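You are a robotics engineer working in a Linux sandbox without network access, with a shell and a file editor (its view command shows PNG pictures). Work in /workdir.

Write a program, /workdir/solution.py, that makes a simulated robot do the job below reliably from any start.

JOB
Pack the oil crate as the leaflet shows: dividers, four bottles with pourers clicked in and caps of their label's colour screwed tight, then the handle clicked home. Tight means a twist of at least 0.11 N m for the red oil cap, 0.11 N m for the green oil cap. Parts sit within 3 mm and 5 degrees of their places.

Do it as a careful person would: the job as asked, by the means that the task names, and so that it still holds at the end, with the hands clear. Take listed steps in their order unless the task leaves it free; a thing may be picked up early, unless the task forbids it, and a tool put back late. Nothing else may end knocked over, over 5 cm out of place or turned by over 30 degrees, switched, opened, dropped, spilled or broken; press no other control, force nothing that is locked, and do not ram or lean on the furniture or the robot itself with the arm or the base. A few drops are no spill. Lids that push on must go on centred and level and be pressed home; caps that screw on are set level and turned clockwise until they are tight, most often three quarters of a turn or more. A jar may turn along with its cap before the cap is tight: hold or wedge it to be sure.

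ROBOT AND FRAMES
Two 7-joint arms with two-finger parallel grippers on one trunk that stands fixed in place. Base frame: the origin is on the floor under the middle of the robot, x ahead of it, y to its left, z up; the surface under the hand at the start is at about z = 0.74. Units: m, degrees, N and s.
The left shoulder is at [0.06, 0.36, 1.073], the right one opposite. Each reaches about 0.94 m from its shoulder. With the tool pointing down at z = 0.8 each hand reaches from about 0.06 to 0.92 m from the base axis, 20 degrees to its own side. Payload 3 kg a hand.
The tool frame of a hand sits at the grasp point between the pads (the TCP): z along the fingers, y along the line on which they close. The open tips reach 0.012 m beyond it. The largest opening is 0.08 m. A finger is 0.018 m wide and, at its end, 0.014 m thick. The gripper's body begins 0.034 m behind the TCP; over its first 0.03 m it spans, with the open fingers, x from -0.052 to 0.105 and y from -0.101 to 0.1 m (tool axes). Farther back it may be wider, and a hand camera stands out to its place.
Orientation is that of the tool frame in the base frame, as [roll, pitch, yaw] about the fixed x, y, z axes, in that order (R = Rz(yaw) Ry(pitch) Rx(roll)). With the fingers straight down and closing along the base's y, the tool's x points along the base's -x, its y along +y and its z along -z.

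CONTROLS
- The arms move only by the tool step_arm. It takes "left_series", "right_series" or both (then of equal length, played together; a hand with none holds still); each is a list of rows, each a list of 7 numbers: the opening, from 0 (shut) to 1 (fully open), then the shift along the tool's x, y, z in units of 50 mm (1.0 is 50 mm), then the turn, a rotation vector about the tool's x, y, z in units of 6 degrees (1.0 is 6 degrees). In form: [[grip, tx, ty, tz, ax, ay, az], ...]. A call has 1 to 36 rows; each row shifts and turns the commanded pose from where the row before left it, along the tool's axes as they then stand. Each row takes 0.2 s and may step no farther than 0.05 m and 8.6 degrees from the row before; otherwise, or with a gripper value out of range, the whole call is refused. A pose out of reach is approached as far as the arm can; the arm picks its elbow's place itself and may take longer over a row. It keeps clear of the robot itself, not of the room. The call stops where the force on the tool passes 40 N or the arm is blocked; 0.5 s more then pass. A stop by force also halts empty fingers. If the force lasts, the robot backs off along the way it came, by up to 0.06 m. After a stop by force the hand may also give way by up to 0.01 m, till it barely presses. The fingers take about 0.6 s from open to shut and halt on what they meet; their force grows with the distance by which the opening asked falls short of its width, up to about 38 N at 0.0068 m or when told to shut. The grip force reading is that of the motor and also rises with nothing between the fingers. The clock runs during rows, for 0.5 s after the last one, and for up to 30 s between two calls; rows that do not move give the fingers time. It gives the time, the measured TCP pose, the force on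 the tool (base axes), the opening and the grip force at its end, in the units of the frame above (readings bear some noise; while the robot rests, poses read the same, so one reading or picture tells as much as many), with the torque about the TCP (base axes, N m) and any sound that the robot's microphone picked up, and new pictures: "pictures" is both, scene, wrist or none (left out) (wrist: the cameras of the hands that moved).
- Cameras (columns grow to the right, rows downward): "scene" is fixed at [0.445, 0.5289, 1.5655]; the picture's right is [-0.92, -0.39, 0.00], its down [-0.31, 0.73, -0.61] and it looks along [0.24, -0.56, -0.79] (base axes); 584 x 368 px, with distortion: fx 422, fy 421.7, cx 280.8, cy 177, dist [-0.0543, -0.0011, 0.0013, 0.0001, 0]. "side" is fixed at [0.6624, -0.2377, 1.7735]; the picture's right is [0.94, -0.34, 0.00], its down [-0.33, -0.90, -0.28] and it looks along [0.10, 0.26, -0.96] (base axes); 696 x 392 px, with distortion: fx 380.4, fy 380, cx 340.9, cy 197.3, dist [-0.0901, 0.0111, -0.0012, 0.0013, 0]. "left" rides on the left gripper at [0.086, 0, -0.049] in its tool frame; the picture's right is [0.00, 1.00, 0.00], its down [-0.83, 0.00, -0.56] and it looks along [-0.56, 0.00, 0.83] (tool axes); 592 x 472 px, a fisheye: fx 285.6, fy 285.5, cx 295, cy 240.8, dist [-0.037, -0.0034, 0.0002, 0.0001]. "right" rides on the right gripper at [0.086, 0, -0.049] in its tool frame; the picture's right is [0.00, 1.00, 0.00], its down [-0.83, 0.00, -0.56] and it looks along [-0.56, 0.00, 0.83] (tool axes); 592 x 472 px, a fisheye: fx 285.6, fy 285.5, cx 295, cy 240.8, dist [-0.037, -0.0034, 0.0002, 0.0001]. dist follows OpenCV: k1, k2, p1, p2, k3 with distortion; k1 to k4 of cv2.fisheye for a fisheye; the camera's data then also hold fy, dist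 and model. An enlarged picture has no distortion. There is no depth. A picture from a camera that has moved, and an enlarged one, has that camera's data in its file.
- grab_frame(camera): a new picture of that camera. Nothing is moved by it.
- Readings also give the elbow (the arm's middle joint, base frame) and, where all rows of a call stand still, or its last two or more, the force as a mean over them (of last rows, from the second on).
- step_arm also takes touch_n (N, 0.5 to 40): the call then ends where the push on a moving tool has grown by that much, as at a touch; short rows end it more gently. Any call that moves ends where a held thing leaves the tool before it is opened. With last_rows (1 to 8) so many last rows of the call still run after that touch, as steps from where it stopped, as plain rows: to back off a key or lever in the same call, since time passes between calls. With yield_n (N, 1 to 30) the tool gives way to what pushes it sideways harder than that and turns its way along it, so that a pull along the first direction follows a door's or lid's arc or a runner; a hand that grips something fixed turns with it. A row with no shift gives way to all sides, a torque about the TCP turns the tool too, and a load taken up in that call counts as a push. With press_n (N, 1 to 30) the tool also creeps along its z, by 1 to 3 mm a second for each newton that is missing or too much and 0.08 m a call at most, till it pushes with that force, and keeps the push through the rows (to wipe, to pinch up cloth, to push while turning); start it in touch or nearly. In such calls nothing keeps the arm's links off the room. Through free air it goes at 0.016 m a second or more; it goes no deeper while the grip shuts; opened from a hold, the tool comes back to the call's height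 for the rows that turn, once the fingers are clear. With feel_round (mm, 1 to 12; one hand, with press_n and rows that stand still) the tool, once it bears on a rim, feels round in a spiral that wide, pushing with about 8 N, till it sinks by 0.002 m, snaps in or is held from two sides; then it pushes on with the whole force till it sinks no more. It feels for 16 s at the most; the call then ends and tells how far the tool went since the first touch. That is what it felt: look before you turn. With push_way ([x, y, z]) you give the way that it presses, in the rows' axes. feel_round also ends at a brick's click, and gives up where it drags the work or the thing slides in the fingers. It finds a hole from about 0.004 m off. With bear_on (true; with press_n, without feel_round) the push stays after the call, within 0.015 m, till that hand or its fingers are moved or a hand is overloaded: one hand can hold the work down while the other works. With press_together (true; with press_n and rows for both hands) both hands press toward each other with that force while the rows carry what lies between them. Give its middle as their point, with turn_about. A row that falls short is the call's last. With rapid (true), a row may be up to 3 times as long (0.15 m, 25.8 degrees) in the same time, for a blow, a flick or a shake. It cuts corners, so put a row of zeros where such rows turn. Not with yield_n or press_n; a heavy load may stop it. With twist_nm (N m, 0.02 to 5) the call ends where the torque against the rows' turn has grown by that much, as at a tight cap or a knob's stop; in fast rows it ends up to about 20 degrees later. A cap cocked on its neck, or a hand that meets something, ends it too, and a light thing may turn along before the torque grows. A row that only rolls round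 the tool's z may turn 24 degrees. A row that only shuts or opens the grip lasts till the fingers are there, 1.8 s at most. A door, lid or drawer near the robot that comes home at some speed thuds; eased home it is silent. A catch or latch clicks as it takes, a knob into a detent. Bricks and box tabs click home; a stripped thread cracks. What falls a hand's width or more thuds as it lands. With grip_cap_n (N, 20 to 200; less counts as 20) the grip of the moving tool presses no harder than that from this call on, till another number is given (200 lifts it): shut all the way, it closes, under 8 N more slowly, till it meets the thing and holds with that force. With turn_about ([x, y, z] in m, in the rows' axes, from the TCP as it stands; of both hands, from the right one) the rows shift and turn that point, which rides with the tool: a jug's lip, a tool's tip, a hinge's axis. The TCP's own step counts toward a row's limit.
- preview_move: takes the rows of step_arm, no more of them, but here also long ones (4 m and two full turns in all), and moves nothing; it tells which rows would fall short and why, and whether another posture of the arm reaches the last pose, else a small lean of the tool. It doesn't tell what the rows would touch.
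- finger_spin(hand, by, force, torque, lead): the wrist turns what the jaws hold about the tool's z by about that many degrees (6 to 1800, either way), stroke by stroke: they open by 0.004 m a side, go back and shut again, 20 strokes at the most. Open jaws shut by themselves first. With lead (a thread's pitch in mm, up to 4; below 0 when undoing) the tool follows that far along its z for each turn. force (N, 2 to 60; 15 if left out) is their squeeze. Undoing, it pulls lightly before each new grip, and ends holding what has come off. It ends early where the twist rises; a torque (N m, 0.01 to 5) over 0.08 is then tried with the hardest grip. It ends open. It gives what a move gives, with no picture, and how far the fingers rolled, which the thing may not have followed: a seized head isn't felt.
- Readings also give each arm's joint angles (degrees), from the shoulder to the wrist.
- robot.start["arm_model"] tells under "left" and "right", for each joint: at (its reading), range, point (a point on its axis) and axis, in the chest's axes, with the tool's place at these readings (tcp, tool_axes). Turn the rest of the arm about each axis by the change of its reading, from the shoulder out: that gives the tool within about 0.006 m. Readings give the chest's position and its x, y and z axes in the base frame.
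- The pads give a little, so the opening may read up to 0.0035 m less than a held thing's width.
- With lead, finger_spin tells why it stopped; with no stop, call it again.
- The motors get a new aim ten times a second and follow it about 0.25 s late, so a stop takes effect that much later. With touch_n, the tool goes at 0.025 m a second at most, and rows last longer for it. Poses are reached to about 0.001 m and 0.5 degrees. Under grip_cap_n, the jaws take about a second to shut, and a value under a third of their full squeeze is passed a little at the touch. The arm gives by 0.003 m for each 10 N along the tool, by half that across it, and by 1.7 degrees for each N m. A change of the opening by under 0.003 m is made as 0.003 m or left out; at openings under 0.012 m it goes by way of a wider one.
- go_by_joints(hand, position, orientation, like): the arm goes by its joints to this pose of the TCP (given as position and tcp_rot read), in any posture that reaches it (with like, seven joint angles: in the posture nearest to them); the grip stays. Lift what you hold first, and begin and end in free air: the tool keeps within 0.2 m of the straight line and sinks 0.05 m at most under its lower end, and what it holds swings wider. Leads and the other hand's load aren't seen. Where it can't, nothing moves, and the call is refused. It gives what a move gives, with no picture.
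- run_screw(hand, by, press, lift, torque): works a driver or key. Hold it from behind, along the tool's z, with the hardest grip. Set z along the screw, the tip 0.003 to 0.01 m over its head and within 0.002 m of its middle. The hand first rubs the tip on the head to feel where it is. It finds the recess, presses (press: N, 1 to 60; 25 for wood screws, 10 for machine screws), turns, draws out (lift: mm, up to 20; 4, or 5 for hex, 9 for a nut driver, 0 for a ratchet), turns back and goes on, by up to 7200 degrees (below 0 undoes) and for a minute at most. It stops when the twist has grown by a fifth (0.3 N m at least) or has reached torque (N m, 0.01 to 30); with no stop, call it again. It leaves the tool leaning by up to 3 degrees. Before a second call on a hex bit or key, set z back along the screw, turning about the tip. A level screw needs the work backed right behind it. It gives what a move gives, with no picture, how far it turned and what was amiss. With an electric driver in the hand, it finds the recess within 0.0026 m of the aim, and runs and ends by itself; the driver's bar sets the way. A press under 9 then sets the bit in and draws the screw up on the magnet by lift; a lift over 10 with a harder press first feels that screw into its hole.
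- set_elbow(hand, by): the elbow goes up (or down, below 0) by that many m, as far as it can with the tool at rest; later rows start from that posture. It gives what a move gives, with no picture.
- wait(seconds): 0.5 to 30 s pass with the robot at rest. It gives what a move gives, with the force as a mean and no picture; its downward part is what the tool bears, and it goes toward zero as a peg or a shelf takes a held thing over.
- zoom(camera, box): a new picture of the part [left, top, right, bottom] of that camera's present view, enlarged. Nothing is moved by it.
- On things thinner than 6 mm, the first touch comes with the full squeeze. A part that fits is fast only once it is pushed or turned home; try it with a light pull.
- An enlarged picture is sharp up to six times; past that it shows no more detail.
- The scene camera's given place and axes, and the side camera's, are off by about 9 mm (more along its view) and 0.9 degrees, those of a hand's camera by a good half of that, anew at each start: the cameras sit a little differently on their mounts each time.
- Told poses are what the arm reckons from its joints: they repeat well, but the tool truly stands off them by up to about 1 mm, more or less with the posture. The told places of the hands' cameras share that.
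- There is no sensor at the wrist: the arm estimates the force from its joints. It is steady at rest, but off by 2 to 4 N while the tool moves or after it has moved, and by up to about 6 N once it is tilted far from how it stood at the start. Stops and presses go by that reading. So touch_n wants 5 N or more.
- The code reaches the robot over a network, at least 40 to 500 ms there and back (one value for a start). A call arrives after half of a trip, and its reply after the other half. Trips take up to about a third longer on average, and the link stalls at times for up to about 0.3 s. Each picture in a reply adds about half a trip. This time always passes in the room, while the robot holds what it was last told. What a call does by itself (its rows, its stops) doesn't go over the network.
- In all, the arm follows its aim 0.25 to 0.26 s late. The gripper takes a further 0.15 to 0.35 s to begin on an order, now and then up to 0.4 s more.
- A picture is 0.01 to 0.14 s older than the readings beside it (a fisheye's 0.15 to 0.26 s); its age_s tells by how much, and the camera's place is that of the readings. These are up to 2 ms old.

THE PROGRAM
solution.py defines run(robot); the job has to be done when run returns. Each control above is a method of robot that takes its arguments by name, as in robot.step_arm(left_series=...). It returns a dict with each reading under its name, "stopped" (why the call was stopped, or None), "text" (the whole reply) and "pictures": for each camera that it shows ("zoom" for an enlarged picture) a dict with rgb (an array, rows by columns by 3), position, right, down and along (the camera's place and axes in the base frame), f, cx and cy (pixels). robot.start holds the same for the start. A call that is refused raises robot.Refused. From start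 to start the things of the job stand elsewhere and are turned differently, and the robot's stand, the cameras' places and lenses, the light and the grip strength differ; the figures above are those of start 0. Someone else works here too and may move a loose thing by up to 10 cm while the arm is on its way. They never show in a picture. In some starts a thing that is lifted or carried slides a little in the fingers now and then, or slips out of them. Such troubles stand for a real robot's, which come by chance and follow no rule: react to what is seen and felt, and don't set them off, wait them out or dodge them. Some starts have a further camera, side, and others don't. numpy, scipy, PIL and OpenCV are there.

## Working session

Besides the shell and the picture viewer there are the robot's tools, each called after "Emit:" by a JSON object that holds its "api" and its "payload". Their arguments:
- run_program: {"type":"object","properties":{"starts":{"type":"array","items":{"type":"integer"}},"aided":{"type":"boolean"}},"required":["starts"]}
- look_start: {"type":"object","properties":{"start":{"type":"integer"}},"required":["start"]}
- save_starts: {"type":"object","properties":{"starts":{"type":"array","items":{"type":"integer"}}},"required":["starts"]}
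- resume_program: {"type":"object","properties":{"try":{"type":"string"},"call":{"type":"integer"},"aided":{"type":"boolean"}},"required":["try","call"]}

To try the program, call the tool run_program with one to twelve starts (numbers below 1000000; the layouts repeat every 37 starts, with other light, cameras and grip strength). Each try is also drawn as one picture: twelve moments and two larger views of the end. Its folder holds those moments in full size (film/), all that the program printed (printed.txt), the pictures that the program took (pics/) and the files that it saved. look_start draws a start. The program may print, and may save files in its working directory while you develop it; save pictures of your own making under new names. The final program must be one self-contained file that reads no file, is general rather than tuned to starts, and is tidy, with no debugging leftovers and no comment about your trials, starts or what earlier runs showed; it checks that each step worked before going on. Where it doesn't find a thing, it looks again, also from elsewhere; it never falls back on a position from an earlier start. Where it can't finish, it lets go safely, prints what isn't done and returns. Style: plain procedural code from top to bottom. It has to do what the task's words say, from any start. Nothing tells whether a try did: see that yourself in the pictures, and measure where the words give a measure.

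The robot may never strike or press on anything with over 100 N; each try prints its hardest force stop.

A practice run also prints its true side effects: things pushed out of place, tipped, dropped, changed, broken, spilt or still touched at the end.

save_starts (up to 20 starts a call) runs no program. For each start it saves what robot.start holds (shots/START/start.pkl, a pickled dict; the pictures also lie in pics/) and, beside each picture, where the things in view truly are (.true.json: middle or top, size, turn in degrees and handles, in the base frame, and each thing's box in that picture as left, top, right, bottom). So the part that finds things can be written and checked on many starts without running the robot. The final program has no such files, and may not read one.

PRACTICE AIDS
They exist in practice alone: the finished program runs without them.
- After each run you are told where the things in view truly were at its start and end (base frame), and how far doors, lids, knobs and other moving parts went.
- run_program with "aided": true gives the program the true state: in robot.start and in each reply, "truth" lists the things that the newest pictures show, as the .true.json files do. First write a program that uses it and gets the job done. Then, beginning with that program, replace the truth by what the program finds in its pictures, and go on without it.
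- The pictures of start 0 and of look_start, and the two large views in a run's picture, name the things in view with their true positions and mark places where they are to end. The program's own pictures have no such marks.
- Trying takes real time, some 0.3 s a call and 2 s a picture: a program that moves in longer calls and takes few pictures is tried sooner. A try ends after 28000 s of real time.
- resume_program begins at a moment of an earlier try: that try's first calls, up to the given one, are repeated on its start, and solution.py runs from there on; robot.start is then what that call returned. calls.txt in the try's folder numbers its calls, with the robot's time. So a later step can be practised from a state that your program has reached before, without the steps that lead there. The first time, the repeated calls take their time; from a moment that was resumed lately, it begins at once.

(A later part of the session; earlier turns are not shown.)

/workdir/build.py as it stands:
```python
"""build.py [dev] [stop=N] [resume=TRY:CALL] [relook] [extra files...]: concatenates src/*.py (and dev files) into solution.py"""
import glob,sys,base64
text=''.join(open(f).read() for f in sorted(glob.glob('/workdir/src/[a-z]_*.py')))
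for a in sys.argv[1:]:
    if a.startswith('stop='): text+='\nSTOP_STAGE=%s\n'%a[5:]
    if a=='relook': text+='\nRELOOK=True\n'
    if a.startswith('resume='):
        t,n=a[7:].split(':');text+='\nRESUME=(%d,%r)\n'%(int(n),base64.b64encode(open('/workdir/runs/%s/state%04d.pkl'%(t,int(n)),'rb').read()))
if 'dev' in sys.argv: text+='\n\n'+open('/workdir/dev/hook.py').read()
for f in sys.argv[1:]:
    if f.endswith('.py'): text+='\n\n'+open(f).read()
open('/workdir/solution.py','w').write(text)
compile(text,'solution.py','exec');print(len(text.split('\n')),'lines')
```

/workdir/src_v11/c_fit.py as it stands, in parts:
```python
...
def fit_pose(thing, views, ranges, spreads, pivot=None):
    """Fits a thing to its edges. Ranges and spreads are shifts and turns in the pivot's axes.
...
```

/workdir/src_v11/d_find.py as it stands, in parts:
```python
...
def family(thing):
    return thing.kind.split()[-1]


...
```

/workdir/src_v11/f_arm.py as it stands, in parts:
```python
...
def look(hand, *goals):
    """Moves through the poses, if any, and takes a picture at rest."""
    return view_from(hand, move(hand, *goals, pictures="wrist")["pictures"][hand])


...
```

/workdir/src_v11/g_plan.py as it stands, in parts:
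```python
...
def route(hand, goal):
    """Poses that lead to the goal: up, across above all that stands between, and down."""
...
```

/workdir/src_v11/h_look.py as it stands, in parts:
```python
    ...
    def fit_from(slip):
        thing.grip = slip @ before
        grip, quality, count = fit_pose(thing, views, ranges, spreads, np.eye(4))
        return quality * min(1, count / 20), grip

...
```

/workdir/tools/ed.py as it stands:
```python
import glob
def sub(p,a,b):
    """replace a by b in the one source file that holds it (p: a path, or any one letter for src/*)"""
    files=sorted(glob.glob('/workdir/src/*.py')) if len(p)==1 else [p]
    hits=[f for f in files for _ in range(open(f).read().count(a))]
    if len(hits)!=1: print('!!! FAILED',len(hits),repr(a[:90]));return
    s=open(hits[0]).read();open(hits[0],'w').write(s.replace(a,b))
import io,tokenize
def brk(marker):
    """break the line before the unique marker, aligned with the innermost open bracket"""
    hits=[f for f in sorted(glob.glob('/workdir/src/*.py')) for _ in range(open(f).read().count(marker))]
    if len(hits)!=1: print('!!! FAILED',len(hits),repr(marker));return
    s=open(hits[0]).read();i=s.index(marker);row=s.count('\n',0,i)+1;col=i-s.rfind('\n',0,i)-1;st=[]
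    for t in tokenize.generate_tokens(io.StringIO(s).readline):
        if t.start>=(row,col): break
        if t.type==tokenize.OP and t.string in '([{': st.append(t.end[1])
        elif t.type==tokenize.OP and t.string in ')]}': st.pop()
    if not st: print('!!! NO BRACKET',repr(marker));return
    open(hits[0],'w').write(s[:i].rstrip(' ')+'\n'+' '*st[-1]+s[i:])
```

```bash
cd /workdir && PYTHONPATH=tools python - <<'E'
from ed import sub
sub('h','''    def fit_from(slip):
        thing.grip = slip @ before
        grip, quality, count = fit_pose(thing, views, ranges, spreads, np.eye(4))
        return quality * min(1, count / 20), grip

    quality, grip = fit_from(np.eye(4))
''','''    def fit_from(slip, searching=True):
        thing.grip = slip @ before
        grip, quality, count = fit_pose(thing, views, searching * ranges, spreads, np.eye(4))
        return quality * min(1, count / 20), grip

    quality, grip = max(fit_from(np.eye(4)), fit_from(np.eye(4), False), key=lambda fit: fit[0])
''')
sub('i','''    """Holds a pinched thing out to the other hand, which takes it by its top; the empty hand then draws back."""
''','''    """Holds a pinched thing out to the other hand, which takes it by its top; the empty hand then draws back.

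    The giving hand's picture isn't used for a bottle, whose foot fills it.
    """
''')
sub('i','''    views = [look(giver, *route(giver, plan.meeting @ plan.passing.hold))]
''','''    view = look(giver, *route(giver, plan.meeting @ plan.passing.hold))
    views = [] if family(thing) == "bottle" else [view]
''')
E
for f in dev/x*.py; do echo "== $f"; head -c 420 $f; done 2>/dev/null | head -150
```

```text
== dev/x1.py
import pickle
def begin(robot):
    world.robot=robot;world.reading=dict(robot.start);world.things=[];world.opening={h:.08 for h in HANDS};world.held_width={}
def extra(r): return [l[:200] for l in r['text'].split('\n') if not l.startswith(('clock','left_','right_','chest','left joints','right joints'))]
def brief(h,tag,r=None):
    d=world.reading;print(tag,d['clock'],d[h+'_position'],d[h+'_tcp_rot'],'F',d[h+'_wrist== dev/x10.py
def run(robot):
    robot=Spy(robot);begin(robot)
    def J(tag): print(tag,*[(h[0],world.reading[h+'_position'],world.reading[h+'_joint angles']) for h in HANDS],world.reading['clock'])
    J('start')
    print([(j['at'],j['range']) for j in robot.start['arm_model']['left']['joints']] if 'arm_model' in robot.start and 'joints' in robot.start['arm_model']['left'] else list(robot.start))
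    for h in HANDS:
        li== dev/x11.py
def run(robot):
    robot=Spy(robot);_begin(robot);h='left'
    def J(): return world.reading[h+'_joint angles'],world.reading[h+'_position'],world.reading[h+'_elbow']
    print(J())
    def go(pos,ori,like):
        try: call('go_by_joints',hand=h,position=list(pos),orientation=ori,like=like);print('ok',J());return True
        except robot.Refused as e: print('refused',pos,like,str(e)[:330])
    if go(HOME[h],[180,== dev/x12.py
# turns a cap upside down first, then lets the program cope
_w12=work_on
def work_on(seats):
    if not getattr(DEV,'flipped',0):
        DEV.flipped=1
        caps=[t for t in world.things if family(t)=='cap'];c=min(caps,key=lambda t:t.pose[0,3]);kind=c.kind
        for _ in range(3):
            c.pose=turned_in_place(kind,c.pose,(180,0,0))
            if not is_toppled(c): break
            log('FORCED flip',tilt_== dev/x13.py
# puts a small part against the loaded crate first, then lets the program cope
_w13=work_on
def work_on(seats):
    g=globals()
    if seats[0].stage==FORCE_STAGE and not getattr(DEV,'flipped',0) and sum(s.done for s in world.seats if s.stage==FORCE_STAGE)==3:
        DEV.flipped=1;t=[x for x in loose_things() if x.kind==seats[0].kind][0];c=world.crate;r=SHAPES[t.kind].high[1]
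        for side in sorted(range(0,360,9== dev/x14.py
def run(robot):
    begin(robot);h='right'
    def show(t,r):
        print(t,'aim',world.aim[h][:3,3].round(4),'is',tool_of(h)[:3,3].round(4),r['stopped'],[l[:260] for l in r['text'].split('\n') if not l.startswith(('clock','left_','right_','chest'))][-3:])
    P=lambda x,y,z: tool_pose((x,y,z),0)
    show('a',play({h:rows_through(h,[P(.8,-.45,1.0)])}))
    show('out and back in one call',play({h:rows_through(h,[P(.== dev/x15.py
_call15=call
def call(control,**k):
    r=_call15(control,**k)
    if 'right_joint angles' in r and control!='zoom':
        with open('joints.txt','a') as f: print(DEV.n,control,len(k.get('right_series',[])),len(k.get('left_series',[])),'R',r['right_position'],r['right_tcp_rot'][2],r['right_joint angles'],'L',r['left_position'],r['left_tcp_rot'][2],r['left_joint angles'],file=f)
    return r
MAXT=3
== dev/x16.py
_pd=push_down
def push_down(hand,goal,within,wiggles=5):
    if not getattr(DEV,'once',0):
        DEV.once=1
        for _ in range(3):
            if _pd(hand,goal,within,5) or height_over(hand,goal)<.021: break
        return True
    return _pd(hand,goal,within,wiggles)
== dev/x2.py
# insertion experiment
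def truth_now(kind,p):
    world.robot.grab_frame(camera='left');return nearest_truth(kind,p)
def sweep_rows(hand,n=1):
    P=[(0,0),(0,1.6),(0,-1.6),(1.2,-1.6),(1.2,1.6),(-1.2,1.6),(-1.2,-1.6),(0,0)]
    rows=[]
    for a,b in zip(P,P[1:]):
        d=np.subtract(b,a);k=int(np.ceil(np.linalg.norm(d)/0.7))
        rows+=[[0,d[0]/k/50,d[1]/k/50,0,0,0,0]]*k
    return rows
def lower_into_seat(plan== dev/x3.py
def truth_now(kind,p):
    r=world.robot.grab_frame(camera='left');return nearest_truth(kind,p)
def miss_of(hand,goal):
    m=inverse(goal)@tool_of(hand);return np.r_[m[:3,3]*1e3,turn_of(m)]
def lower_into_seat(plan):
    hand,kind=plan.hand,'divider'
    over=(ENTRY[kind]+LOOK_FROM[kind])*UP
    GRIP_SPREADS['divider']=(0.002,0.0002,0.0002,0.2,0.2,0.3);GRIP_RANGES['divider']=(0.003,0,0,0,0,0)
    measure_both(plan,l== dev/x4.py
def run(robot):
    begin(robot);rng=np.random.default_rng(1);hand='left';C=[tool_of(hand)]
    def go(q):
        rows=[];last=C[0]
        for pose in steps_between(hand,last,q,.04):
            st=inverse(last)@pose;rows.append([1.,*map(float,st[:3,3]/.05),*map(float,turn_of(st)/6)]);last=pose
        play({hand:rows});C[0]=q;m=inverse(q)@tool_of(hand);return np.r_[m[:3,3]*1e3,turn_of(m)]
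    for k in range(8):
  == dev/x5.py
_st=screw_tight
def screw_tight(hand):
    ok=_st(hand);log('TEXT',DEV.text[-420:].replace('\n',' / '))
    def rep(tag):
        r=world.robot.grab_frame(camera=hand);p=tool_of(hand)[:3,3]
        c=min([t for t in r['truth'] if 'cap' in t['name']],key=lambda t:np.linalg.norm(t['centre']-p));b=min([t for t in r['truth'] if 'bottle' in t['name']],key=lambda t:np.linalg.norm(t['centre']-p))
        log(tag,'tool',worl== dev/x6.py
def screw_tight(hand):
    play({hand: turning(hand, 7, 4)}, press_n=5)
    held_by(hand).holder = None
    for turn in (1500,600):
        r=call("finger_spin", hand=hand, by=turn, force=10, lead=3);log(r['stopped'])
        if r['stopped']: break
    set_opening(hand, GRIP_WIDTH["cap"] + RELEASE_PLAY)
    place = world.aim[hand][:3, 3]
    move(hand, tool_pose(place, max(angles_of(hand, world.aim[hand])[0], middle_== dev/x7.py
# drop data set
import random
def all_truth(robot):
    T={}
    for c in ('scene','side'):
        try: r=robot.grab_frame(camera=c)
        except Exception: continue
        for t in r.get('truth',[]): T[t['name'],tuple(t['centre'])]=t
    return list(T.values())
def _run(robot):
    begin(robot);look_over_table()
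    rng=random.Random(int(robot.start['left_position'][0]*1e4)+int(robot.start['pictures']['left']['r== dev/x8.py
# fingertip length, standing a divider, hand-to-hand closeness
def truth_of(robot,name,p):
    r=robot.grab_frame(camera='left');c=[t for t in r['truth'] if name in t['name']]
    t=min(c,key=lambda t:np.linalg.norm(vec(*t['centre'])-p));return t['centre'],t['yaw'],t['tilt']
def _run(robot):
    begin(robot);look_over_table()
    spots=grid(np.arange(.45,.8,.01),np.arange(-.1,.45,.01),[0]);pts=obstacles()[0];pts=pts[== dev/x9.py
# forced slip-out
import random
X=SimpleNamespace(count=None,n=0,done=False)
_begin9=begin
def begin(robot):
    _begin9(robot);rng=random.Random(int(robot.start['left_position'][0]*1e4)+int(robot.start['pictures']['left']['rgb'].sum()))
    X.fam=rng.choice(FAMS);X.which=rng.choice({'divider':(1,2),'bottle':(1,2,3)}.get(X.fam,(1,)));X.k=rng.randrange(2,KMAX)
    X.done=bool(globals().get('RESUME'))
    if not X.done
```

```bash
cd /workdir && cat dev/x9.py; ls dev/f*.py dev/*fam* 2>/dev/null; grep -h FAMS= runs/069_start177/solution.py runs/058_start128/solution.py | head
```

```text
# forced slip-out
import random
X=SimpleNamespace(count=None,n=0,done=False)
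_begin9=begin
def begin(robot):
    _begin9(robot);rng=random.Random(int(robot.start['left_position'][0]*1e4)+int(robot.start['pictures']['left']['rgb'].sum()))
    X.fam=rng.choice(FAMS);X.which=rng.choice({'divider':(1,2),'bottle':(1,2,3)}.get(X.fam,(1,)));X.k=rng.randrange(2,KMAX)
    X.done=bool(globals().get('RESUME'))
    if not X.done and not globals().get('STOP_STAGE'): DEV.stop={'divider':2,'bottle':3,'crate':2,'pourer':4,'cap':5}.get(X.fam,9)
_take9=take
def take(plan):
    _take9(plan)
    if family(plan.thing)==X.fam and not X.done and not (X.fam=='divider' and not hasattr(plan,'seat')):
        X.n+=1
        if X.n==X.which: X.count=0;X.hand=plan.hand;X.w=plan.width
_play9=play
def play(series,pictures='none',**o):
    if X.count is not None and X.hand in series:
        rows=[list(r) for r in series[X.hand]]
        if X.count+len(rows)>X.k or o:
            k=0 if o else X.k-X.count;rows+=still(X.hand,6)
            for r in rows[k:k+3]: r[0]=min(1,(X.w+.012)/.08)
            log('FORCED SLIP',X.fam,X.which,'row',X.k);X.count=None;X.done=True;series={X.hand:rows}
        else: X.count+=len(rows)
    return _play9(series,pictures,**o)
dev/fall.py
dev/fb.py
dev/fc.py
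dev/fd.py
dev/fv.py
dev/fz.py
FAMS=['handle'];KMAX=12
```

```bash
cd /workdir && echo "FAMS=['bottle'];KMAX=14" > /tmp/fam.py && cp /tmp/fam.py dev/fam_b.py && python build.py dev dev/fam_b.py dev/x9.py
```

```text
2625 lines
```

Emit:
{"api": "run_program", "payload": {"starts": [220,221,222,223,224,225,226,227,228,229], "aided": true}}

```text
start 220: the program ran to its end; ended at 471 s after 195 calls; force stops 0; side effects: none; picture: runs/076_start220/film.png
truly, at the start (base frame, m): oil gift crate middle [0.781, -0.12, 0.773], turned 62.0 degrees; slotted divider middle [0.845, 0.135, 0.773], turned -90.0 degrees; slotted divider middle [0.89, 0.134, 0.773], turned -90.0 degrees; sesame oil bottle middle [0.756, 0.233, 0.809], turned 104.0 degrees; sesame oil bottle middle [0.743, -0.41, 0.809], turned 70.0 degrees; perilla oil bottle middle [0.757, 0.065, 0.809], turned 37.0 degrees; perilla oil bottle middle [0.751, -0.288, 0.809], turned 50.0 degrees; oil pourer middle [0.727, 0.15, 0.756], turned 9.0 degrees; red oil cap middle [0.663, 0.037, 0.76], turned -112.0 degrees; oil pourer middle [0.663, -0.413, 0.756], turned -27.0 degrees; red oil cap middle [0.66, -0.297, 0.76], turned 157.0 degrees; oil pourer middle [0.663, 0.115, 0.756], turned -96.0 degrees; green oil cap middle [0.67, 0.22, 0.76], turned -90.0 degrees; oil pourer middle [0.662, -0.205, 0.751], turned -39.0 degrees; green oil cap middle [0.711, -0.472, 0.76], turned -107.0 degrees; crate handle middle [0.88, -0.375, 0.825], turned -90.0 degrees
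truly, at the end (base frame, m): oil gift crate middle [0.642, -0.08, 0.773], turned 92.0 degrees; slotted divider middle [0.642, -0.08, 0.776], turned -88.0 degrees; slotted divider middle [0.642, -0.08, 0.776], turned 2.0 degrees; sesame oil bottle middle [0.615, -0.055, 0.812], turned 91.0 degrees; sesame oil bottle middle [0.617, -0.109, 0.812], turned 92.0 degrees; perilla oil bottle middle [0.67, -0.105, 0.812], turned 92.0 degrees; perilla oil bottle middle [0.668, -0.054, 0.812], turned 92.0 degrees; oil pourer middle [0.723, 0.335, 0.751], turned 100.0 degrees; red oil cap middle [0.623, 0.034, 0.76], turned -111.0 degrees; oil pourer middle [0.663, -0.413, 0.756], turned -27.0 degrees; red oil cap middle [0.66, -0.297, 0.76], turned 157.0 degrees; oil pourer middle [0.622, 0.114, 0.756], turned -95.0 degrees; green oil cap middle [0.629, 0.219, 0.76], turned -90.0 degrees; oil pourer middle [0.662, -0.205, 0.751], turned -39.0 degrees; green oil cap middle [0.711, -0.472, 0.76], turned -107.0 degrees; crate handle middle [0.88, -0.375, 0.825], turned -90.0 degrees
Trouble: the red bottle slipped out of the left hand.
VERDICT 15 9

start 221: the program ran to its end; ended at 350 s after 139 calls; force stops 0; side effects: none; picture: runs/076_start221/film.png
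truly, at the start (base frame, m): oil gift crate middle [0.784, -0.089, 0.773], turned 122.0 degrees; slotted divider middle [0.795, 0.185, 0.773], turned -90.0 degrees; slotted divider middle [0.84, 0.185, 0.773], turned -90.0 degrees; sesame oil bottle middle [0.727, 0.259, 0.809], turned -94.0 degrees; sesame oil bottle middle [0.739, -0.37, 0.809], turned -76.0 degrees; perilla oil bottle middle [0.69, 0.129, 0.809], turned -130.0 degrees; perilla oil bottle middle [0.731, -0.249, 0.809], turned -42.0 degrees; oil pourer middle [0.587, 0.228, 0.756], turned 113.0 degrees; red oil cap middle [0.633, 0.196, 0.76], turned 167.0 degrees; oil pourer middle [0.634, -0.381, 0.756], turned -86.0 degrees; red oil cap middle [0.619, -0.134, 0.755], turned 152.0 degrees; oil pourer middle [0.555, 0.173, 0.751], turned -35.0 degrees; green oil cap middle [0.688, 0.337, 0.755], turned 150.0 degrees; oil pourer middle [0.647, -0.285, 0.756], turned 165.0 degrees; green oil cap middle [0.569, -0.278, 0.76], turned 49.0 degrees; crate handle middle [0.811, -0.34, 0.825], turned -86.0 degrees
truly, at the end (base frame, m): oil gift crate middle [0.672, -0.022, 0.773], turned 164.0 degrees; slotted divider middle [0.672, -0.022, 0.776], turned -16.0 degrees; slotted divider middle [0.672, -0.022, 0.776], turned -106.0 degrees; sesame oil bottle middle [0.638, -0.041, 0.812], turned 163.0 degrees; sesame oil bottle middle [0.691, -0.055, 0.812], turned -16.0 degrees; perilla oil bottle middle [0.654, 0.011, 0.812], turned 163.0 degrees; perilla oil bottle middle [0.706, -0.004, 0.812], turned -17.0 degrees; oil pourer middle [0.587, 0.228, 0.756], turned 113.0 degrees; red oil cap middle [0.633, 0.196, 0.76], turned 167.0 degrees; oil pourer middle [0.634, -0.381, 0.756], turned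 -86.0 degrees; red oil cap middle [0.619, -0.134, 0.755], turned 152.0 degrees; oil pourer middle [0.555, 0.173, 0.751], turned -35.0 degrees; green oil cap middle [0.688, 0.337, 0.755], turned 150.0 degrees; oil pourer middle [0.647, -0.285, 0.756], turned 165.0 degrees; green oil cap middle [0.569, -0.278, 0.76], turned 49.0 degrees; crate handle middle [0.811, -0.34, 0.825], turned -86.0 degrees
Trouble: the green bottle slipped out of the left hand.
VERDICT 15 9

start 222: the program ran to its end; ended at 507 s after 224 calls; force stops 0; side effects: none; picture: runs/076_start222/film.png
truly, at the start (base frame, m): oil gift crate middle [0.769, 0.006, 0.773], turned 13.0 degrees; slotted divider middle [0.845, 0.235, 0.773], turned -90.0 degrees; slotted divider middle [0.89, 0.235, 0.773], turned -90.0 degrees; sesame oil bottle middle [0.794, 0.297, 0.809], turned -57.0 degrees; sesame oil bottle middle [0.782, -0.293, 0.809], turned -61.0 degrees; perilla oil bottle middle [0.796, 0.209, 0.809], turned 26.0 degrees; perilla oil bottle middle [0.768, -0.216, 0.809], turned -88.0 degrees; oil pourer middle [0.697, 0.311, 0.756], turned 63.0 degrees; red oil cap middle [0.731, 0.143, 0.76], turned -2.0 degrees; oil pourer middle [0.669, -0.283, 0.756], turned 30.0 degrees; red oil cap middle [0.687, -0.188, 0.76], turned 29.0 degrees; oil pourer middle [0.606, 0.212, 0.751], turned 109.0 degrees; green oil cap middle [0.647, 0.305, 0.76], turned -5.0 degrees; oil pourer middle [0.698, -0.24, 0.756], turned -88.0 degrees; green oil cap middle [0.695, -0.347, 0.76], turned 168.0 degrees; crate handle middle [0.879, -0.263, 0.825], turned -88.0 degrees
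truly, at the end (base frame, m): oil gift crate middle [0.689, 0.005, 0.773], turned 13.0 degrees; slotted divider middle [0.69, 0.005, 0.776], turned -167.0 degrees; slotted divider middle [0.689, 0.005, 0.776], turned -77.0 degrees; sesame oil bottle middle [0.656, 0.025, 0.812], turned -167.0 degrees; sesame oil bottle middle [0.709, 0.038, 0.812], turned 13.0 degrees; perilla oil bottle middle [0.722, -0.015, 0.812], turned 13.0 degrees; perilla oil bottle middle [0.669, -0.027, 0.812], turned 13.0 degrees; oil pourer middle [0.667, 0.312, 0.756], turned 62.0 degrees; red oil cap middle [0.702, 0.143, 0.76], turned -2.0 degrees; oil pourer middle [0.669, -0.283, 0.756], turned 30.0 degrees; red oil cap middle [0.687, -0.188, 0.76], turned 29.0 degrees; oil pourer middle [0.626, 0.212, 0.756], turned 109.0 degrees; green oil cap middle [0.618, 0.306, 0.76], turned -6.0 degrees; oil pourer middle [0.698, -0.24, 0.756], turned -88.0 degrees; green oil cap middle [0.695, -0.347, 0.76], turned 168.0 degrees; crate handle middle [0.879, -0.263, 0.825], turned -88.0 degrees
Trouble: the green bottle slipped out of the left hand.
VERDICT 16 9

start 223: the program ran to its end; ended at 619 s after 170 calls; force stops 0; side effects: none; picture: runs/076_start223/film.png
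truly, at the start (base frame, m): oil gift crate middle [0.775, -0.036, 0.773], turned 8.0 degrees; slotted divider middle [0.845, 0.235, 0.773], turned -90.0 degrees; slotted divider middle [0.89, 0.235, 0.773], turned -90.0 degrees; sesame oil bottle middle [0.791, 0.284, 0.809], turned -55.0 degrees; sesame oil bottle middle [0.806, -0.286, 0.809], turned 61.0 degrees; perilla oil bottle middle [0.792, 0.179, 0.809], turned 33.0 degrees; perilla oil bottle middle [0.801, -0.182, 0.809], turned 46.0 degrees; oil pourer middle [0.7, 0.263, 0.756], turned -90.0 degrees; red oil cap middle [0.654, 0.2, 0.76], turned 135.0 degrees; oil pourer middle [0.695, -0.287, 0.756], turned -89.0 degrees; red oil cap middle [0.663, -0.175, 0.76], turned -89.0 degrees; oil pourer middle [0.719, 0.182, 0.756], turned -169.0 degrees; green oil cap middle [0.603, 0.269, 0.755], turned -14.0 degrees; oil pourer middle [0.694, -0.231, 0.756], turned -89.0 degrees; green oil cap middle [0.811, -0.421, 0.755], turned 86.0 degrees; crate handle middle [0.875, -0.254, 0.825], turned -89.0 degrees
truly, at the end (base frame, m): oil gift crate middle [0.848, -0.004, 0.773], turned 11.0 degrees; slotted divider middle [0.813, 0.241, 0.773], turned -90.0 degrees; slotted divider middle [0.856, 0.234, 0.773], turned -90.0 degrees; sesame oil bottle middle [0.772, 0.424, 0.804], turned -60.0 degrees; sesame oil bottle middle [0.806, -0.286, 0.809], turned 61.0 degrees; perilla oil bottle middle [0.641, 0.023, 0.804], turned -179.0 degrees; perilla oil bottle middle [0.801, -0.182, 0.809], turned 46.0 degrees; oil pourer middle [0.67, 0.261, 0.756], turned -90.0 degrees; red oil cap middle [0.625, 0.198, 0.76], turned 135.0 degrees; oil pourer middle [0.695, -0.287, 0.756], turned -89.0 degrees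; red oil cap middle [0.663, -0.175, 0.76], turned -89.0 degrees; oil pourer middle [0.69, 0.18, 0.756], turned -168.0 degrees; green oil cap middle [0.635, 0.317, 0.76], turned -34.0 degrees; oil pourer middle [0.694, -0.231, 0.756], turned -89.0 degrees; green oil cap middle [0.811, -0.421, 0.755], turned 86.0 degrees; crate handle middle [0.875, -0.254, 0.825], turned -89.0 degrees
Trouble: the green bottle slipped out of the left hand.
Trouble: the crate isn't where it was.
Trouble: no way is found to pack a divider.
Trouble: no way is found to pack a divider.
Trouble: no way is found to pack a divider.
Trouble: no way is found to pack a divider.
Trouble: no way is found to pack a divider.
Trouble: no way is found to pack a divider.
Trouble: no way is found to pack a divider.
VERDICT 16 15

start 224: the program ran to its end; ended at 819 s after 278 calls; force stops 0; side effects: none; picture: runs/076_start224/film.png
truly, at the start (base frame, m): oil gift crate middle [0.705, -0.045, 0.773], turned -74.0 degrees; slotted divider middle [0.795, 0.218, 0.773], turned -87.0 degrees; slotted divider middle [0.84, 0.22, 0.773], turned -87.0 degrees; sesame oil bottle middle [0.726, 0.226, 0.809], turned -109.0 degrees; sesame oil bottle middle [0.755, -0.36, 0.809], turned -39.0 degrees; perilla oil bottle middle [0.7, 0.143, 0.809], turned 128.0 degrees; perilla oil bottle middle [0.744, -0.24, 0.809], turned -90.0 degrees; oil pourer middle [0.584, 0.316, 0.756], turned 117.0 degrees; red oil cap middle [0.625, 0.123, 0.76], turned -87.0 degrees; oil pourer middle [0.687, -0.376, 0.756], turned 102.0 degrees; red oil cap middle [0.66, -0.245, 0.76], turned -128.0 degrees; oil pourer middle [0.604, 0.187, 0.756], turned -63.0 degrees; green oil cap middle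 [0.65, 0.29, 0.76], turned -167.0 degrees; oil pourer middle [0.648, -0.39, 0.756], turned 174.0 degrees; green oil cap middle [0.678, -0.472, 0.755], turned -168.0 degrees; crate handle middle [0.83, -0.325, 0.825], turned -90.0 degrees
truly, at the end (base frame, m): oil gift crate middle [0.689, -0.026, 0.773], turned -74.0 degrees; slotted divider middle [0.69, -0.025, 0.776], turned -74.0 degrees; slotted divider middle [0.69, -0.026, 0.776], turned -164.0 degrees; sesame oil bottle middle [0.656, -0.009, 0.812], turned -74.0 degrees; sesame oil bottle middle [0.671, -0.059, 0.812], turned -73.0 degrees; perilla oil bottle middle [0.708, 0.007, 0.812], turned 106.0 degrees; perilla oil bottle middle [0.723, -0.044, 0.812], turned -74.0 degrees; oil pourer middle [0.584, 0.316, 0.756], turned 117.0 degrees; red oil cap middle [0.625, 0.123, 0.76], turned -87.0 degrees; oil pourer middle [0.687, -0.376, 0.756], turned 102.0 degrees; red oil cap middle [0.66, -0.245, 0.76], turned -128.0 degrees; oil pourer middle [0.605, 0.187, 0.756], turned -63.0 degrees; green oil cap middle [0.65, 0.291, 0.76], turned -167.0 degrees; oil pourer middle [0.648, -0.39, 0.756], turned 174.0 degrees; green oil cap middle [0.678, -0.472, 0.755], turned -168.0 degrees; crate handle middle [0.83, -0.325, 0.825], turned -90.0 degrees
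Trouble: the green bottle slipped out of the left hand.
Trouble: the red bottle slipped out of the left hand.
Trouble: the red bottle won't go in.
VERDICT 16 9

start 225: the program ran to its end; ended at 311 s after 149 calls; force stops 0; side effects: none; picture: runs/076_start225/film.png
truly, at the start (base frame, m): oil gift crate middle [0.579, -0.15, 0.773], turned 176.0 degrees; slotted divider middle [0.698, 0.113, 0.773], turned -91.0 degrees; slotted divider middle [0.743, 0.112, 0.773], turned -91.0 degrees; sesame oil bottle middle [0.624, 0.164, 0.809], turned -91.0 degrees; sesame oil bottle middle [0.62, -0.425, 0.809], turned -90.0 degrees; perilla oil bottle middle [0.641, 0.075, 0.809], turned 124.0 degrees; perilla oil bottle middle [0.587, -0.308, 0.809], turned -49.0 degrees; oil pourer middle [0.524, 0.167, 0.756], turned -14.0 degrees; red oil cap middle [0.456, 0.113, 0.755], turned 100.0 degrees; oil pourer middle [0.587, -0.374, 0.756], turned -10.0 degrees; red oil cap middle [0.515, -0.321, 0.76], turned 82.0 degrees; oil pourer middle [0.454, 0.04, 0.751], turned 80.0 degrees; green oil cap middle [0.61, 0.282, 0.755], turned -60.0 degrees; oil pourer middle [0.527, -0.39, 0.756], turned 35.0 degrees; green oil cap middle [0.552, -0.462, 0.76], turned -169.0 degrees; crate handle middle [0.73, -0.375, 0.825], turned -90.0 degrees
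truly, at the end (base frame, m): oil gift crate middle [0.579, -0.151, 0.773], turned 176.0 degrees; slotted divider middle [0.579, -0.151, 0.776], turned 176.0 degrees; slotted divider middle [0.579, -0.151, 0.776], turned -94.0 degrees; sesame oil bottle middle [0.553, -0.122, 0.812], turned 176.0 degrees; sesame oil bottle middle [0.608, -0.126, 0.812], turned -4.0 degrees; perilla oil bottle middle [0.604, -0.18, 0.812], turned 176.0 degrees; perilla oil bottle middle [0.55, -0.176, 0.812], turned -3.0 degrees; oil pourer middle [0.524, 0.167, 0.756], turned -14.0 degrees; red oil cap middle [0.456, 0.113, 0.755], turned 100.0 degrees; oil pourer middle [0.587, -0.374, 0.756], turned -10.0 degrees; red oil cap middle [0.515, -0.321, 0.76], turned 82.0 degrees; oil pourer middle [0.454, 0.04, 0.751], turned 80.0 degrees; green oil cap middle [0.61, 0.282, 0.755], turned -60.0 degrees; oil pourer middle [0.527, -0.39, 0.756], turned 35.0 degrees; green oil cap middle [0.552, -0.462, 0.76], turned -169.0 degrees; crate handle middle [0.73, -0.375, 0.825], turned -90.0 degrees
Trouble: the green bottle slipped out of the left hand.
VERDICT 15 9

start 226: the program ran to its end; ended at 344 s after 151 calls; force stops 0; side effects: none; picture: runs/076_start226/film.png
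truly, at the start (base frame, m): oil gift crate middle [0.633, 0.044, 0.773], turned 124.0 degrees; slotted divider middle [0.695, 0.285, 0.773], turned -90.0 degrees; slotted divider middle [0.74, 0.285, 0.773], turned -90.0 degrees; sesame oil bottle middle [0.646, 0.31, 0.809], turned 94.0 degrees; sesame oil bottle middle [0.603, -0.271, 0.809], turned -91.0 degrees; perilla oil bottle middle [0.588, 0.21, 0.809], turned -28.0 degrees; perilla oil bottle middle [0.618, -0.14, 0.809], turned 92.0 degrees; oil pourer middle [0.539, 0.432, 0.751], turned -157.0 degrees; red oil cap middle [0.516, 0.223, 0.76], turned -102.0 degrees; oil pourer middle [0.533, -0.247, 0.756], turned -91.0 degrees; red oil cap middle [0.511, -0.176, 0.76], turned -134.0 degrees; oil pourer middle [0.452, 0.236, 0.751], turned 53.0 degrees; green oil cap middle [0.505, 0.33, 0.76], turned 169.0 degrees; oil pourer middle [0.564, -0.181, 0.756], turned 153.0 degrees; green oil cap middle [0.472, -0.363, 0.755], turned -43.0 degrees; crate handle middle [0.714, -0.224, 0.825], turned -91.0 degrees
truly, at the end (base frame, m): oil gift crate middle [0.634, 0.044, 0.773], turned 124.0 degrees; slotted divider middle [0.634, 0.044, 0.776], turned -56.0 degrees; slotted divider middle [0.634, 0.044, 0.776], turned -146.0 degrees; sesame oil bottle middle [0.598, 0.052, 0.812], turned 124.0 degrees; sesame oil bottle middle [0.628, 0.007, 0.812], turned -57.0 degrees; perilla oil bottle middle [0.671, 0.036, 0.812], turned -55.0 degrees; perilla oil bottle middle [0.641, 0.082, 0.812], turned 125.0 degrees; oil pourer middle [0.539, 0.432, 0.751], turned -157.0 degrees; red oil cap middle [0.516, 0.223, 0.76], turned -102.0 degrees; oil pourer middle [0.533, -0.247, 0.756], turned -91.0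 degrees; red oil cap middle [0.511, -0.176, 0.76], turned -134.0 degrees; oil pourer middle [0.452, 0.236, 0.751], turned 53.0 degrees; green oil cap middle [0.505, 0.33, 0.76], turned 169.0 degrees; oil pourer middle [0.564, -0.181, 0.756], turned 153.0 degrees; green oil cap middle [0.472, -0.363, 0.755], turned -43.0 degrees; crate handle middle [0.714, -0.224, 0.825], turned -91.0 degrees
Trouble: the green bottle slipped out of the left hand.
VERDICT 15 9

start 227: the program ran to its end; ended at 337 s after 153 calls; force stops 0; side effects: none; picture: runs/076_start227/film.png
truly, at the start (base frame, m): oil gift crate middle [0.642, 0.004, 0.773], turned 103.0 degrees; slotted divider middle [0.695, 0.285, 0.773], turned -90.0 degrees; slotted divider middle [0.74, 0.285, 0.773], turned -90.0 degrees; sesame oil bottle middle [0.625, 0.319, 0.809], turned 6.0 degrees; sesame oil bottle middle [0.627, -0.287, 0.809], turned 3.0 degrees; perilla oil bottle middle [0.62, 0.194, 0.809], turned 68.0 degrees; perilla oil bottle middle [0.654, -0.205, 0.809], turned 116.0 degrees; oil pourer middle [0.562, 0.344, 0.756], turned -45.0 degrees; red oil cap middle [0.537, 0.214, 0.76], turned -124.0 degrees; oil pourer middle [0.55, -0.253, 0.756], turned -90.0 degrees; red oil cap middle [0.52, -0.14, 0.76], turned -90.0 degrees; oil pourer middle [0.447, 0.242, 0.751], turned -63.0 degrees; green oil cap middle [0.496, 0.303, 0.76], turned 27.0 degrees; oil pourer middle [0.582, -0.184, 0.756], turned 25.0 degrees; green oil cap middle [0.492, -0.252, 0.76], turned -33.0 degrees; crate handle middle [0.73, -0.225, 0.825], turned -90.0 degrees
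truly, at the end (base frame, m): oil gift crate middle [0.643, 0.005, 0.773], turned 103.0 degrees; slotted divider middle [0.643, 0.005, 0.776], turned -77.0 degrees; slotted divider middle [0.643, 0.005, 0.776], turned -166.0 degrees; sesame oil bottle middle [0.622, -0.027, 0.812], turned -77.0 degrees; sesame oil bottle middle [0.61, 0.024, 0.812], turned 104.0 degrees; perilla oil bottle middle [0.663, 0.037, 0.812], turned 104.0 degrees; perilla oil bottle middle [0.675, -0.014, 0.812], turned 104.0 degrees; oil pourer middle [0.562, 0.344, 0.756], turned -45.0 degrees; red oil cap middle [0.537, 0.214, 0.76], turned -124.0 degrees; oil pourer middle [0.55, -0.253, 0.756], turned -90.0 degrees; red oil cap middle [0.52, -0.14, 0.76], turned -90.0 degrees; oil pourer middle [0.447, 0.242, 0.751], turned -63.0 degrees; green oil cap middle [0.496, 0.303, 0.76], turned 27.0 degrees; oil pourer middle [0.582, -0.184, 0.756], turned 25.0 degrees; green oil cap middle [0.492, -0.252, 0.76], turned -33.0 degrees; crate handle middle [0.73, -0.225, 0.825], turned -90.0 degrees
Trouble: the green bottle slipped out of the left hand.
Trouble: the red bottle slipped out of the left hand.
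VERDICT 15 9

start 228: the program ran to its end; ended at 589 s after 240 calls; force stops 0; side effects: none; picture: runs/076_start228/film.png
truly, at the start (base frame, m): oil gift crate middle [0.732, -0.173, 0.773], turned 56.0 degrees; slotted divider middle [0.795, 0.085, 0.773], turned -90.0 degrees; slotted divider middle [0.84, 0.085, 0.773], turned -90.0 degrees; sesame oil bottle middle [0.745, 0.148, 0.809], turned 28.0 degrees; sesame oil bottle middle [0.738, -0.484, 0.809], turned -169.0 degrees; perilla oil bottle middle [0.688, 0.012, 0.809], turned -120.0 degrees; perilla oil bottle middle [0.733, -0.368, 0.809], turned 162.0 degrees; oil pourer middle [0.621, 0.137, 0.756], turned 25.0 degrees; red oil cap middle [0.601, 0.053, 0.76], turned -144.0 degrees; oil pourer middle [0.729, -0.427, 0.756], turned 178.0 degrees; red oil cap middle [0.649, -0.358, 0.76], turned -6.0 degrees; oil pourer middle [0.537, -0.022, 0.75], turned -138.0 degrees; green oil cap middle [0.595, 0.192, 0.76], turned -128.0 degrees; oil pourer middle [0.662, -0.451, 0.756], turned 132.0 degrees; green oil cap middle [0.559, -0.336, 0.755], turned 142.0 degrees; crate handle middle [0.833, -0.436, 0.825], turned -92.0 degrees
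truly, at the end (base frame, m): oil gift crate middle [0.603, -0.132, 0.773], turned 11.0 degrees; slotted divider middle [0.603, -0.131, 0.776], turned -169.0 degrees; slotted divider middle [0.603, -0.132, 0.776], turned -79.0 degrees; sesame oil bottle middle [0.572, -0.111, 0.812], turned 11.0 degrees; sesame oil bottle middle [0.624, -0.1, 0.812], turned -169.0 degrees; perilla oil bottle middle [0.635, -0.154, 0.812], turned -169.0 degrees; perilla oil bottle middle [0.581, -0.163, 0.812], turned -169.0 degrees; oil pourer middle [0.61, 0.137, 0.756], turned 25.0 degrees; red oil cap middle [0.59, 0.052, 0.76], turned -144.0 degrees; oil pourer middle [0.729, -0.427, 0.756], turned 178.0 degrees; red oil cap middle [0.649, -0.358, 0.76], turned -6.0 degrees; oil pourer middle [0.538, -0.031, 0.751], turned -155.0 degrees; green oil cap middle [0.584, 0.192, 0.76], turned -128.0 degrees; oil pourer middle [0.662, -0.451, 0.756], turned 132.0 degrees; green oil cap middle [0.559, -0.336, 0.755], turned 142.0 degrees; crate handle middle [0.833, -0.436, 0.825], turned -92.0 degrees
Trouble: the red bottle slipped out of the left hand.
Trouble: the green bottle slipped out of the right hand.
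VERDICT 16 9

start 229: the program ran to its end; ended at 354 s after 160 calls; force stops 0; side effects: none; picture: runs/076_start229/film.png
truly, at the start (base frame, m): oil gift crate middle [0.645, -0.147, 0.773], turned 91.0 degrees; slotted divider middle [0.678, 0.146, 0.773], turned -87.0 degrees; slotted divider middle [0.723, 0.148, 0.773], turned -87.0 degrees; sesame oil bottle middle [0.6, 0.178, 0.809], turned -127.0 degrees; sesame oil bottle middle [0.627, -0.435, 0.809], turned 127.0 degrees; perilla oil bottle middle [0.637, 0.1, 0.809], turned -176.0 degrees; perilla oil bottle middle [0.657, -0.332, 0.809], turned -118.0 degrees; oil pourer middle [0.494, -0.01, 0.751], turned 49.0 degrees; red oil cap middle [0.478, 0.051, 0.76], turned -105.0 degrees; oil pourer middle [0.55, -0.403, 0.756], turned -90.0 degrees; red oil cap middle [0.52, -0.29, 0.76], turned -90.0 degrees; oil pourer middle [0.534, 0.111, 0.756], turned -87.0 degrees; green oil cap middle [0.485, 0.161, 0.76], turned 55.0 degrees; oil pourer middle [0.564, -0.29, 0.756], turned -106.0 degrees; green oil cap middle [0.501, -0.375, 0.76], turned 25.0 degrees; crate handle middle [0.73, -0.375, 0.825], turned -90.0 degrees
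truly, at the end (base frame, m): oil gift crate middle [0.606, -0.117, 0.773], turned 91.0 degrees; slotted divider middle [0.607, -0.117, 0.776], turned -89.0 degrees; slotted divider middle [0.606, -0.117, 0.776], turned 1.0 degrees; sesame oil bottle middle [0.58, -0.091, 0.812], turned -89.0 degrees; sesame oil bottle middle [0.579, -0.145, 0.812], turned -89.0 degrees; perilla oil bottle middle [0.634, -0.144, 0.812], turned 91.0 degrees; perilla oil bottle middle [0.633, -0.09, 0.812], turned -89.0 degrees; oil pourer middle [0.494, -0.01, 0.751], turned 49.0 degrees; red oil cap middle [0.478, 0.051, 0.76], turned -105.0 degrees; oil pourer middle [0.55, -0.403, 0.756], turned -90.0 degrees; red oil cap middle [0.52, -0.29, 0.76], turned -90.0 degrees; oil pourer middle [0.534, 0.111, 0.756], turned -87.0 degrees; green oil cap middle [0.485, 0.161, 0.76], turned 55.0 degrees; oil pourer middle [0.564, -0.29, 0.756], turned -106.0 degrees; green oil cap middle [0.501, -0.375, 0.76], turned 25.0 degrees; crate handle middle [0.73, -0.375, 0.825], turned -90.0 degrees
Trouble: the green bottle slipped out of the left hand.
VERDICT 16 9
```

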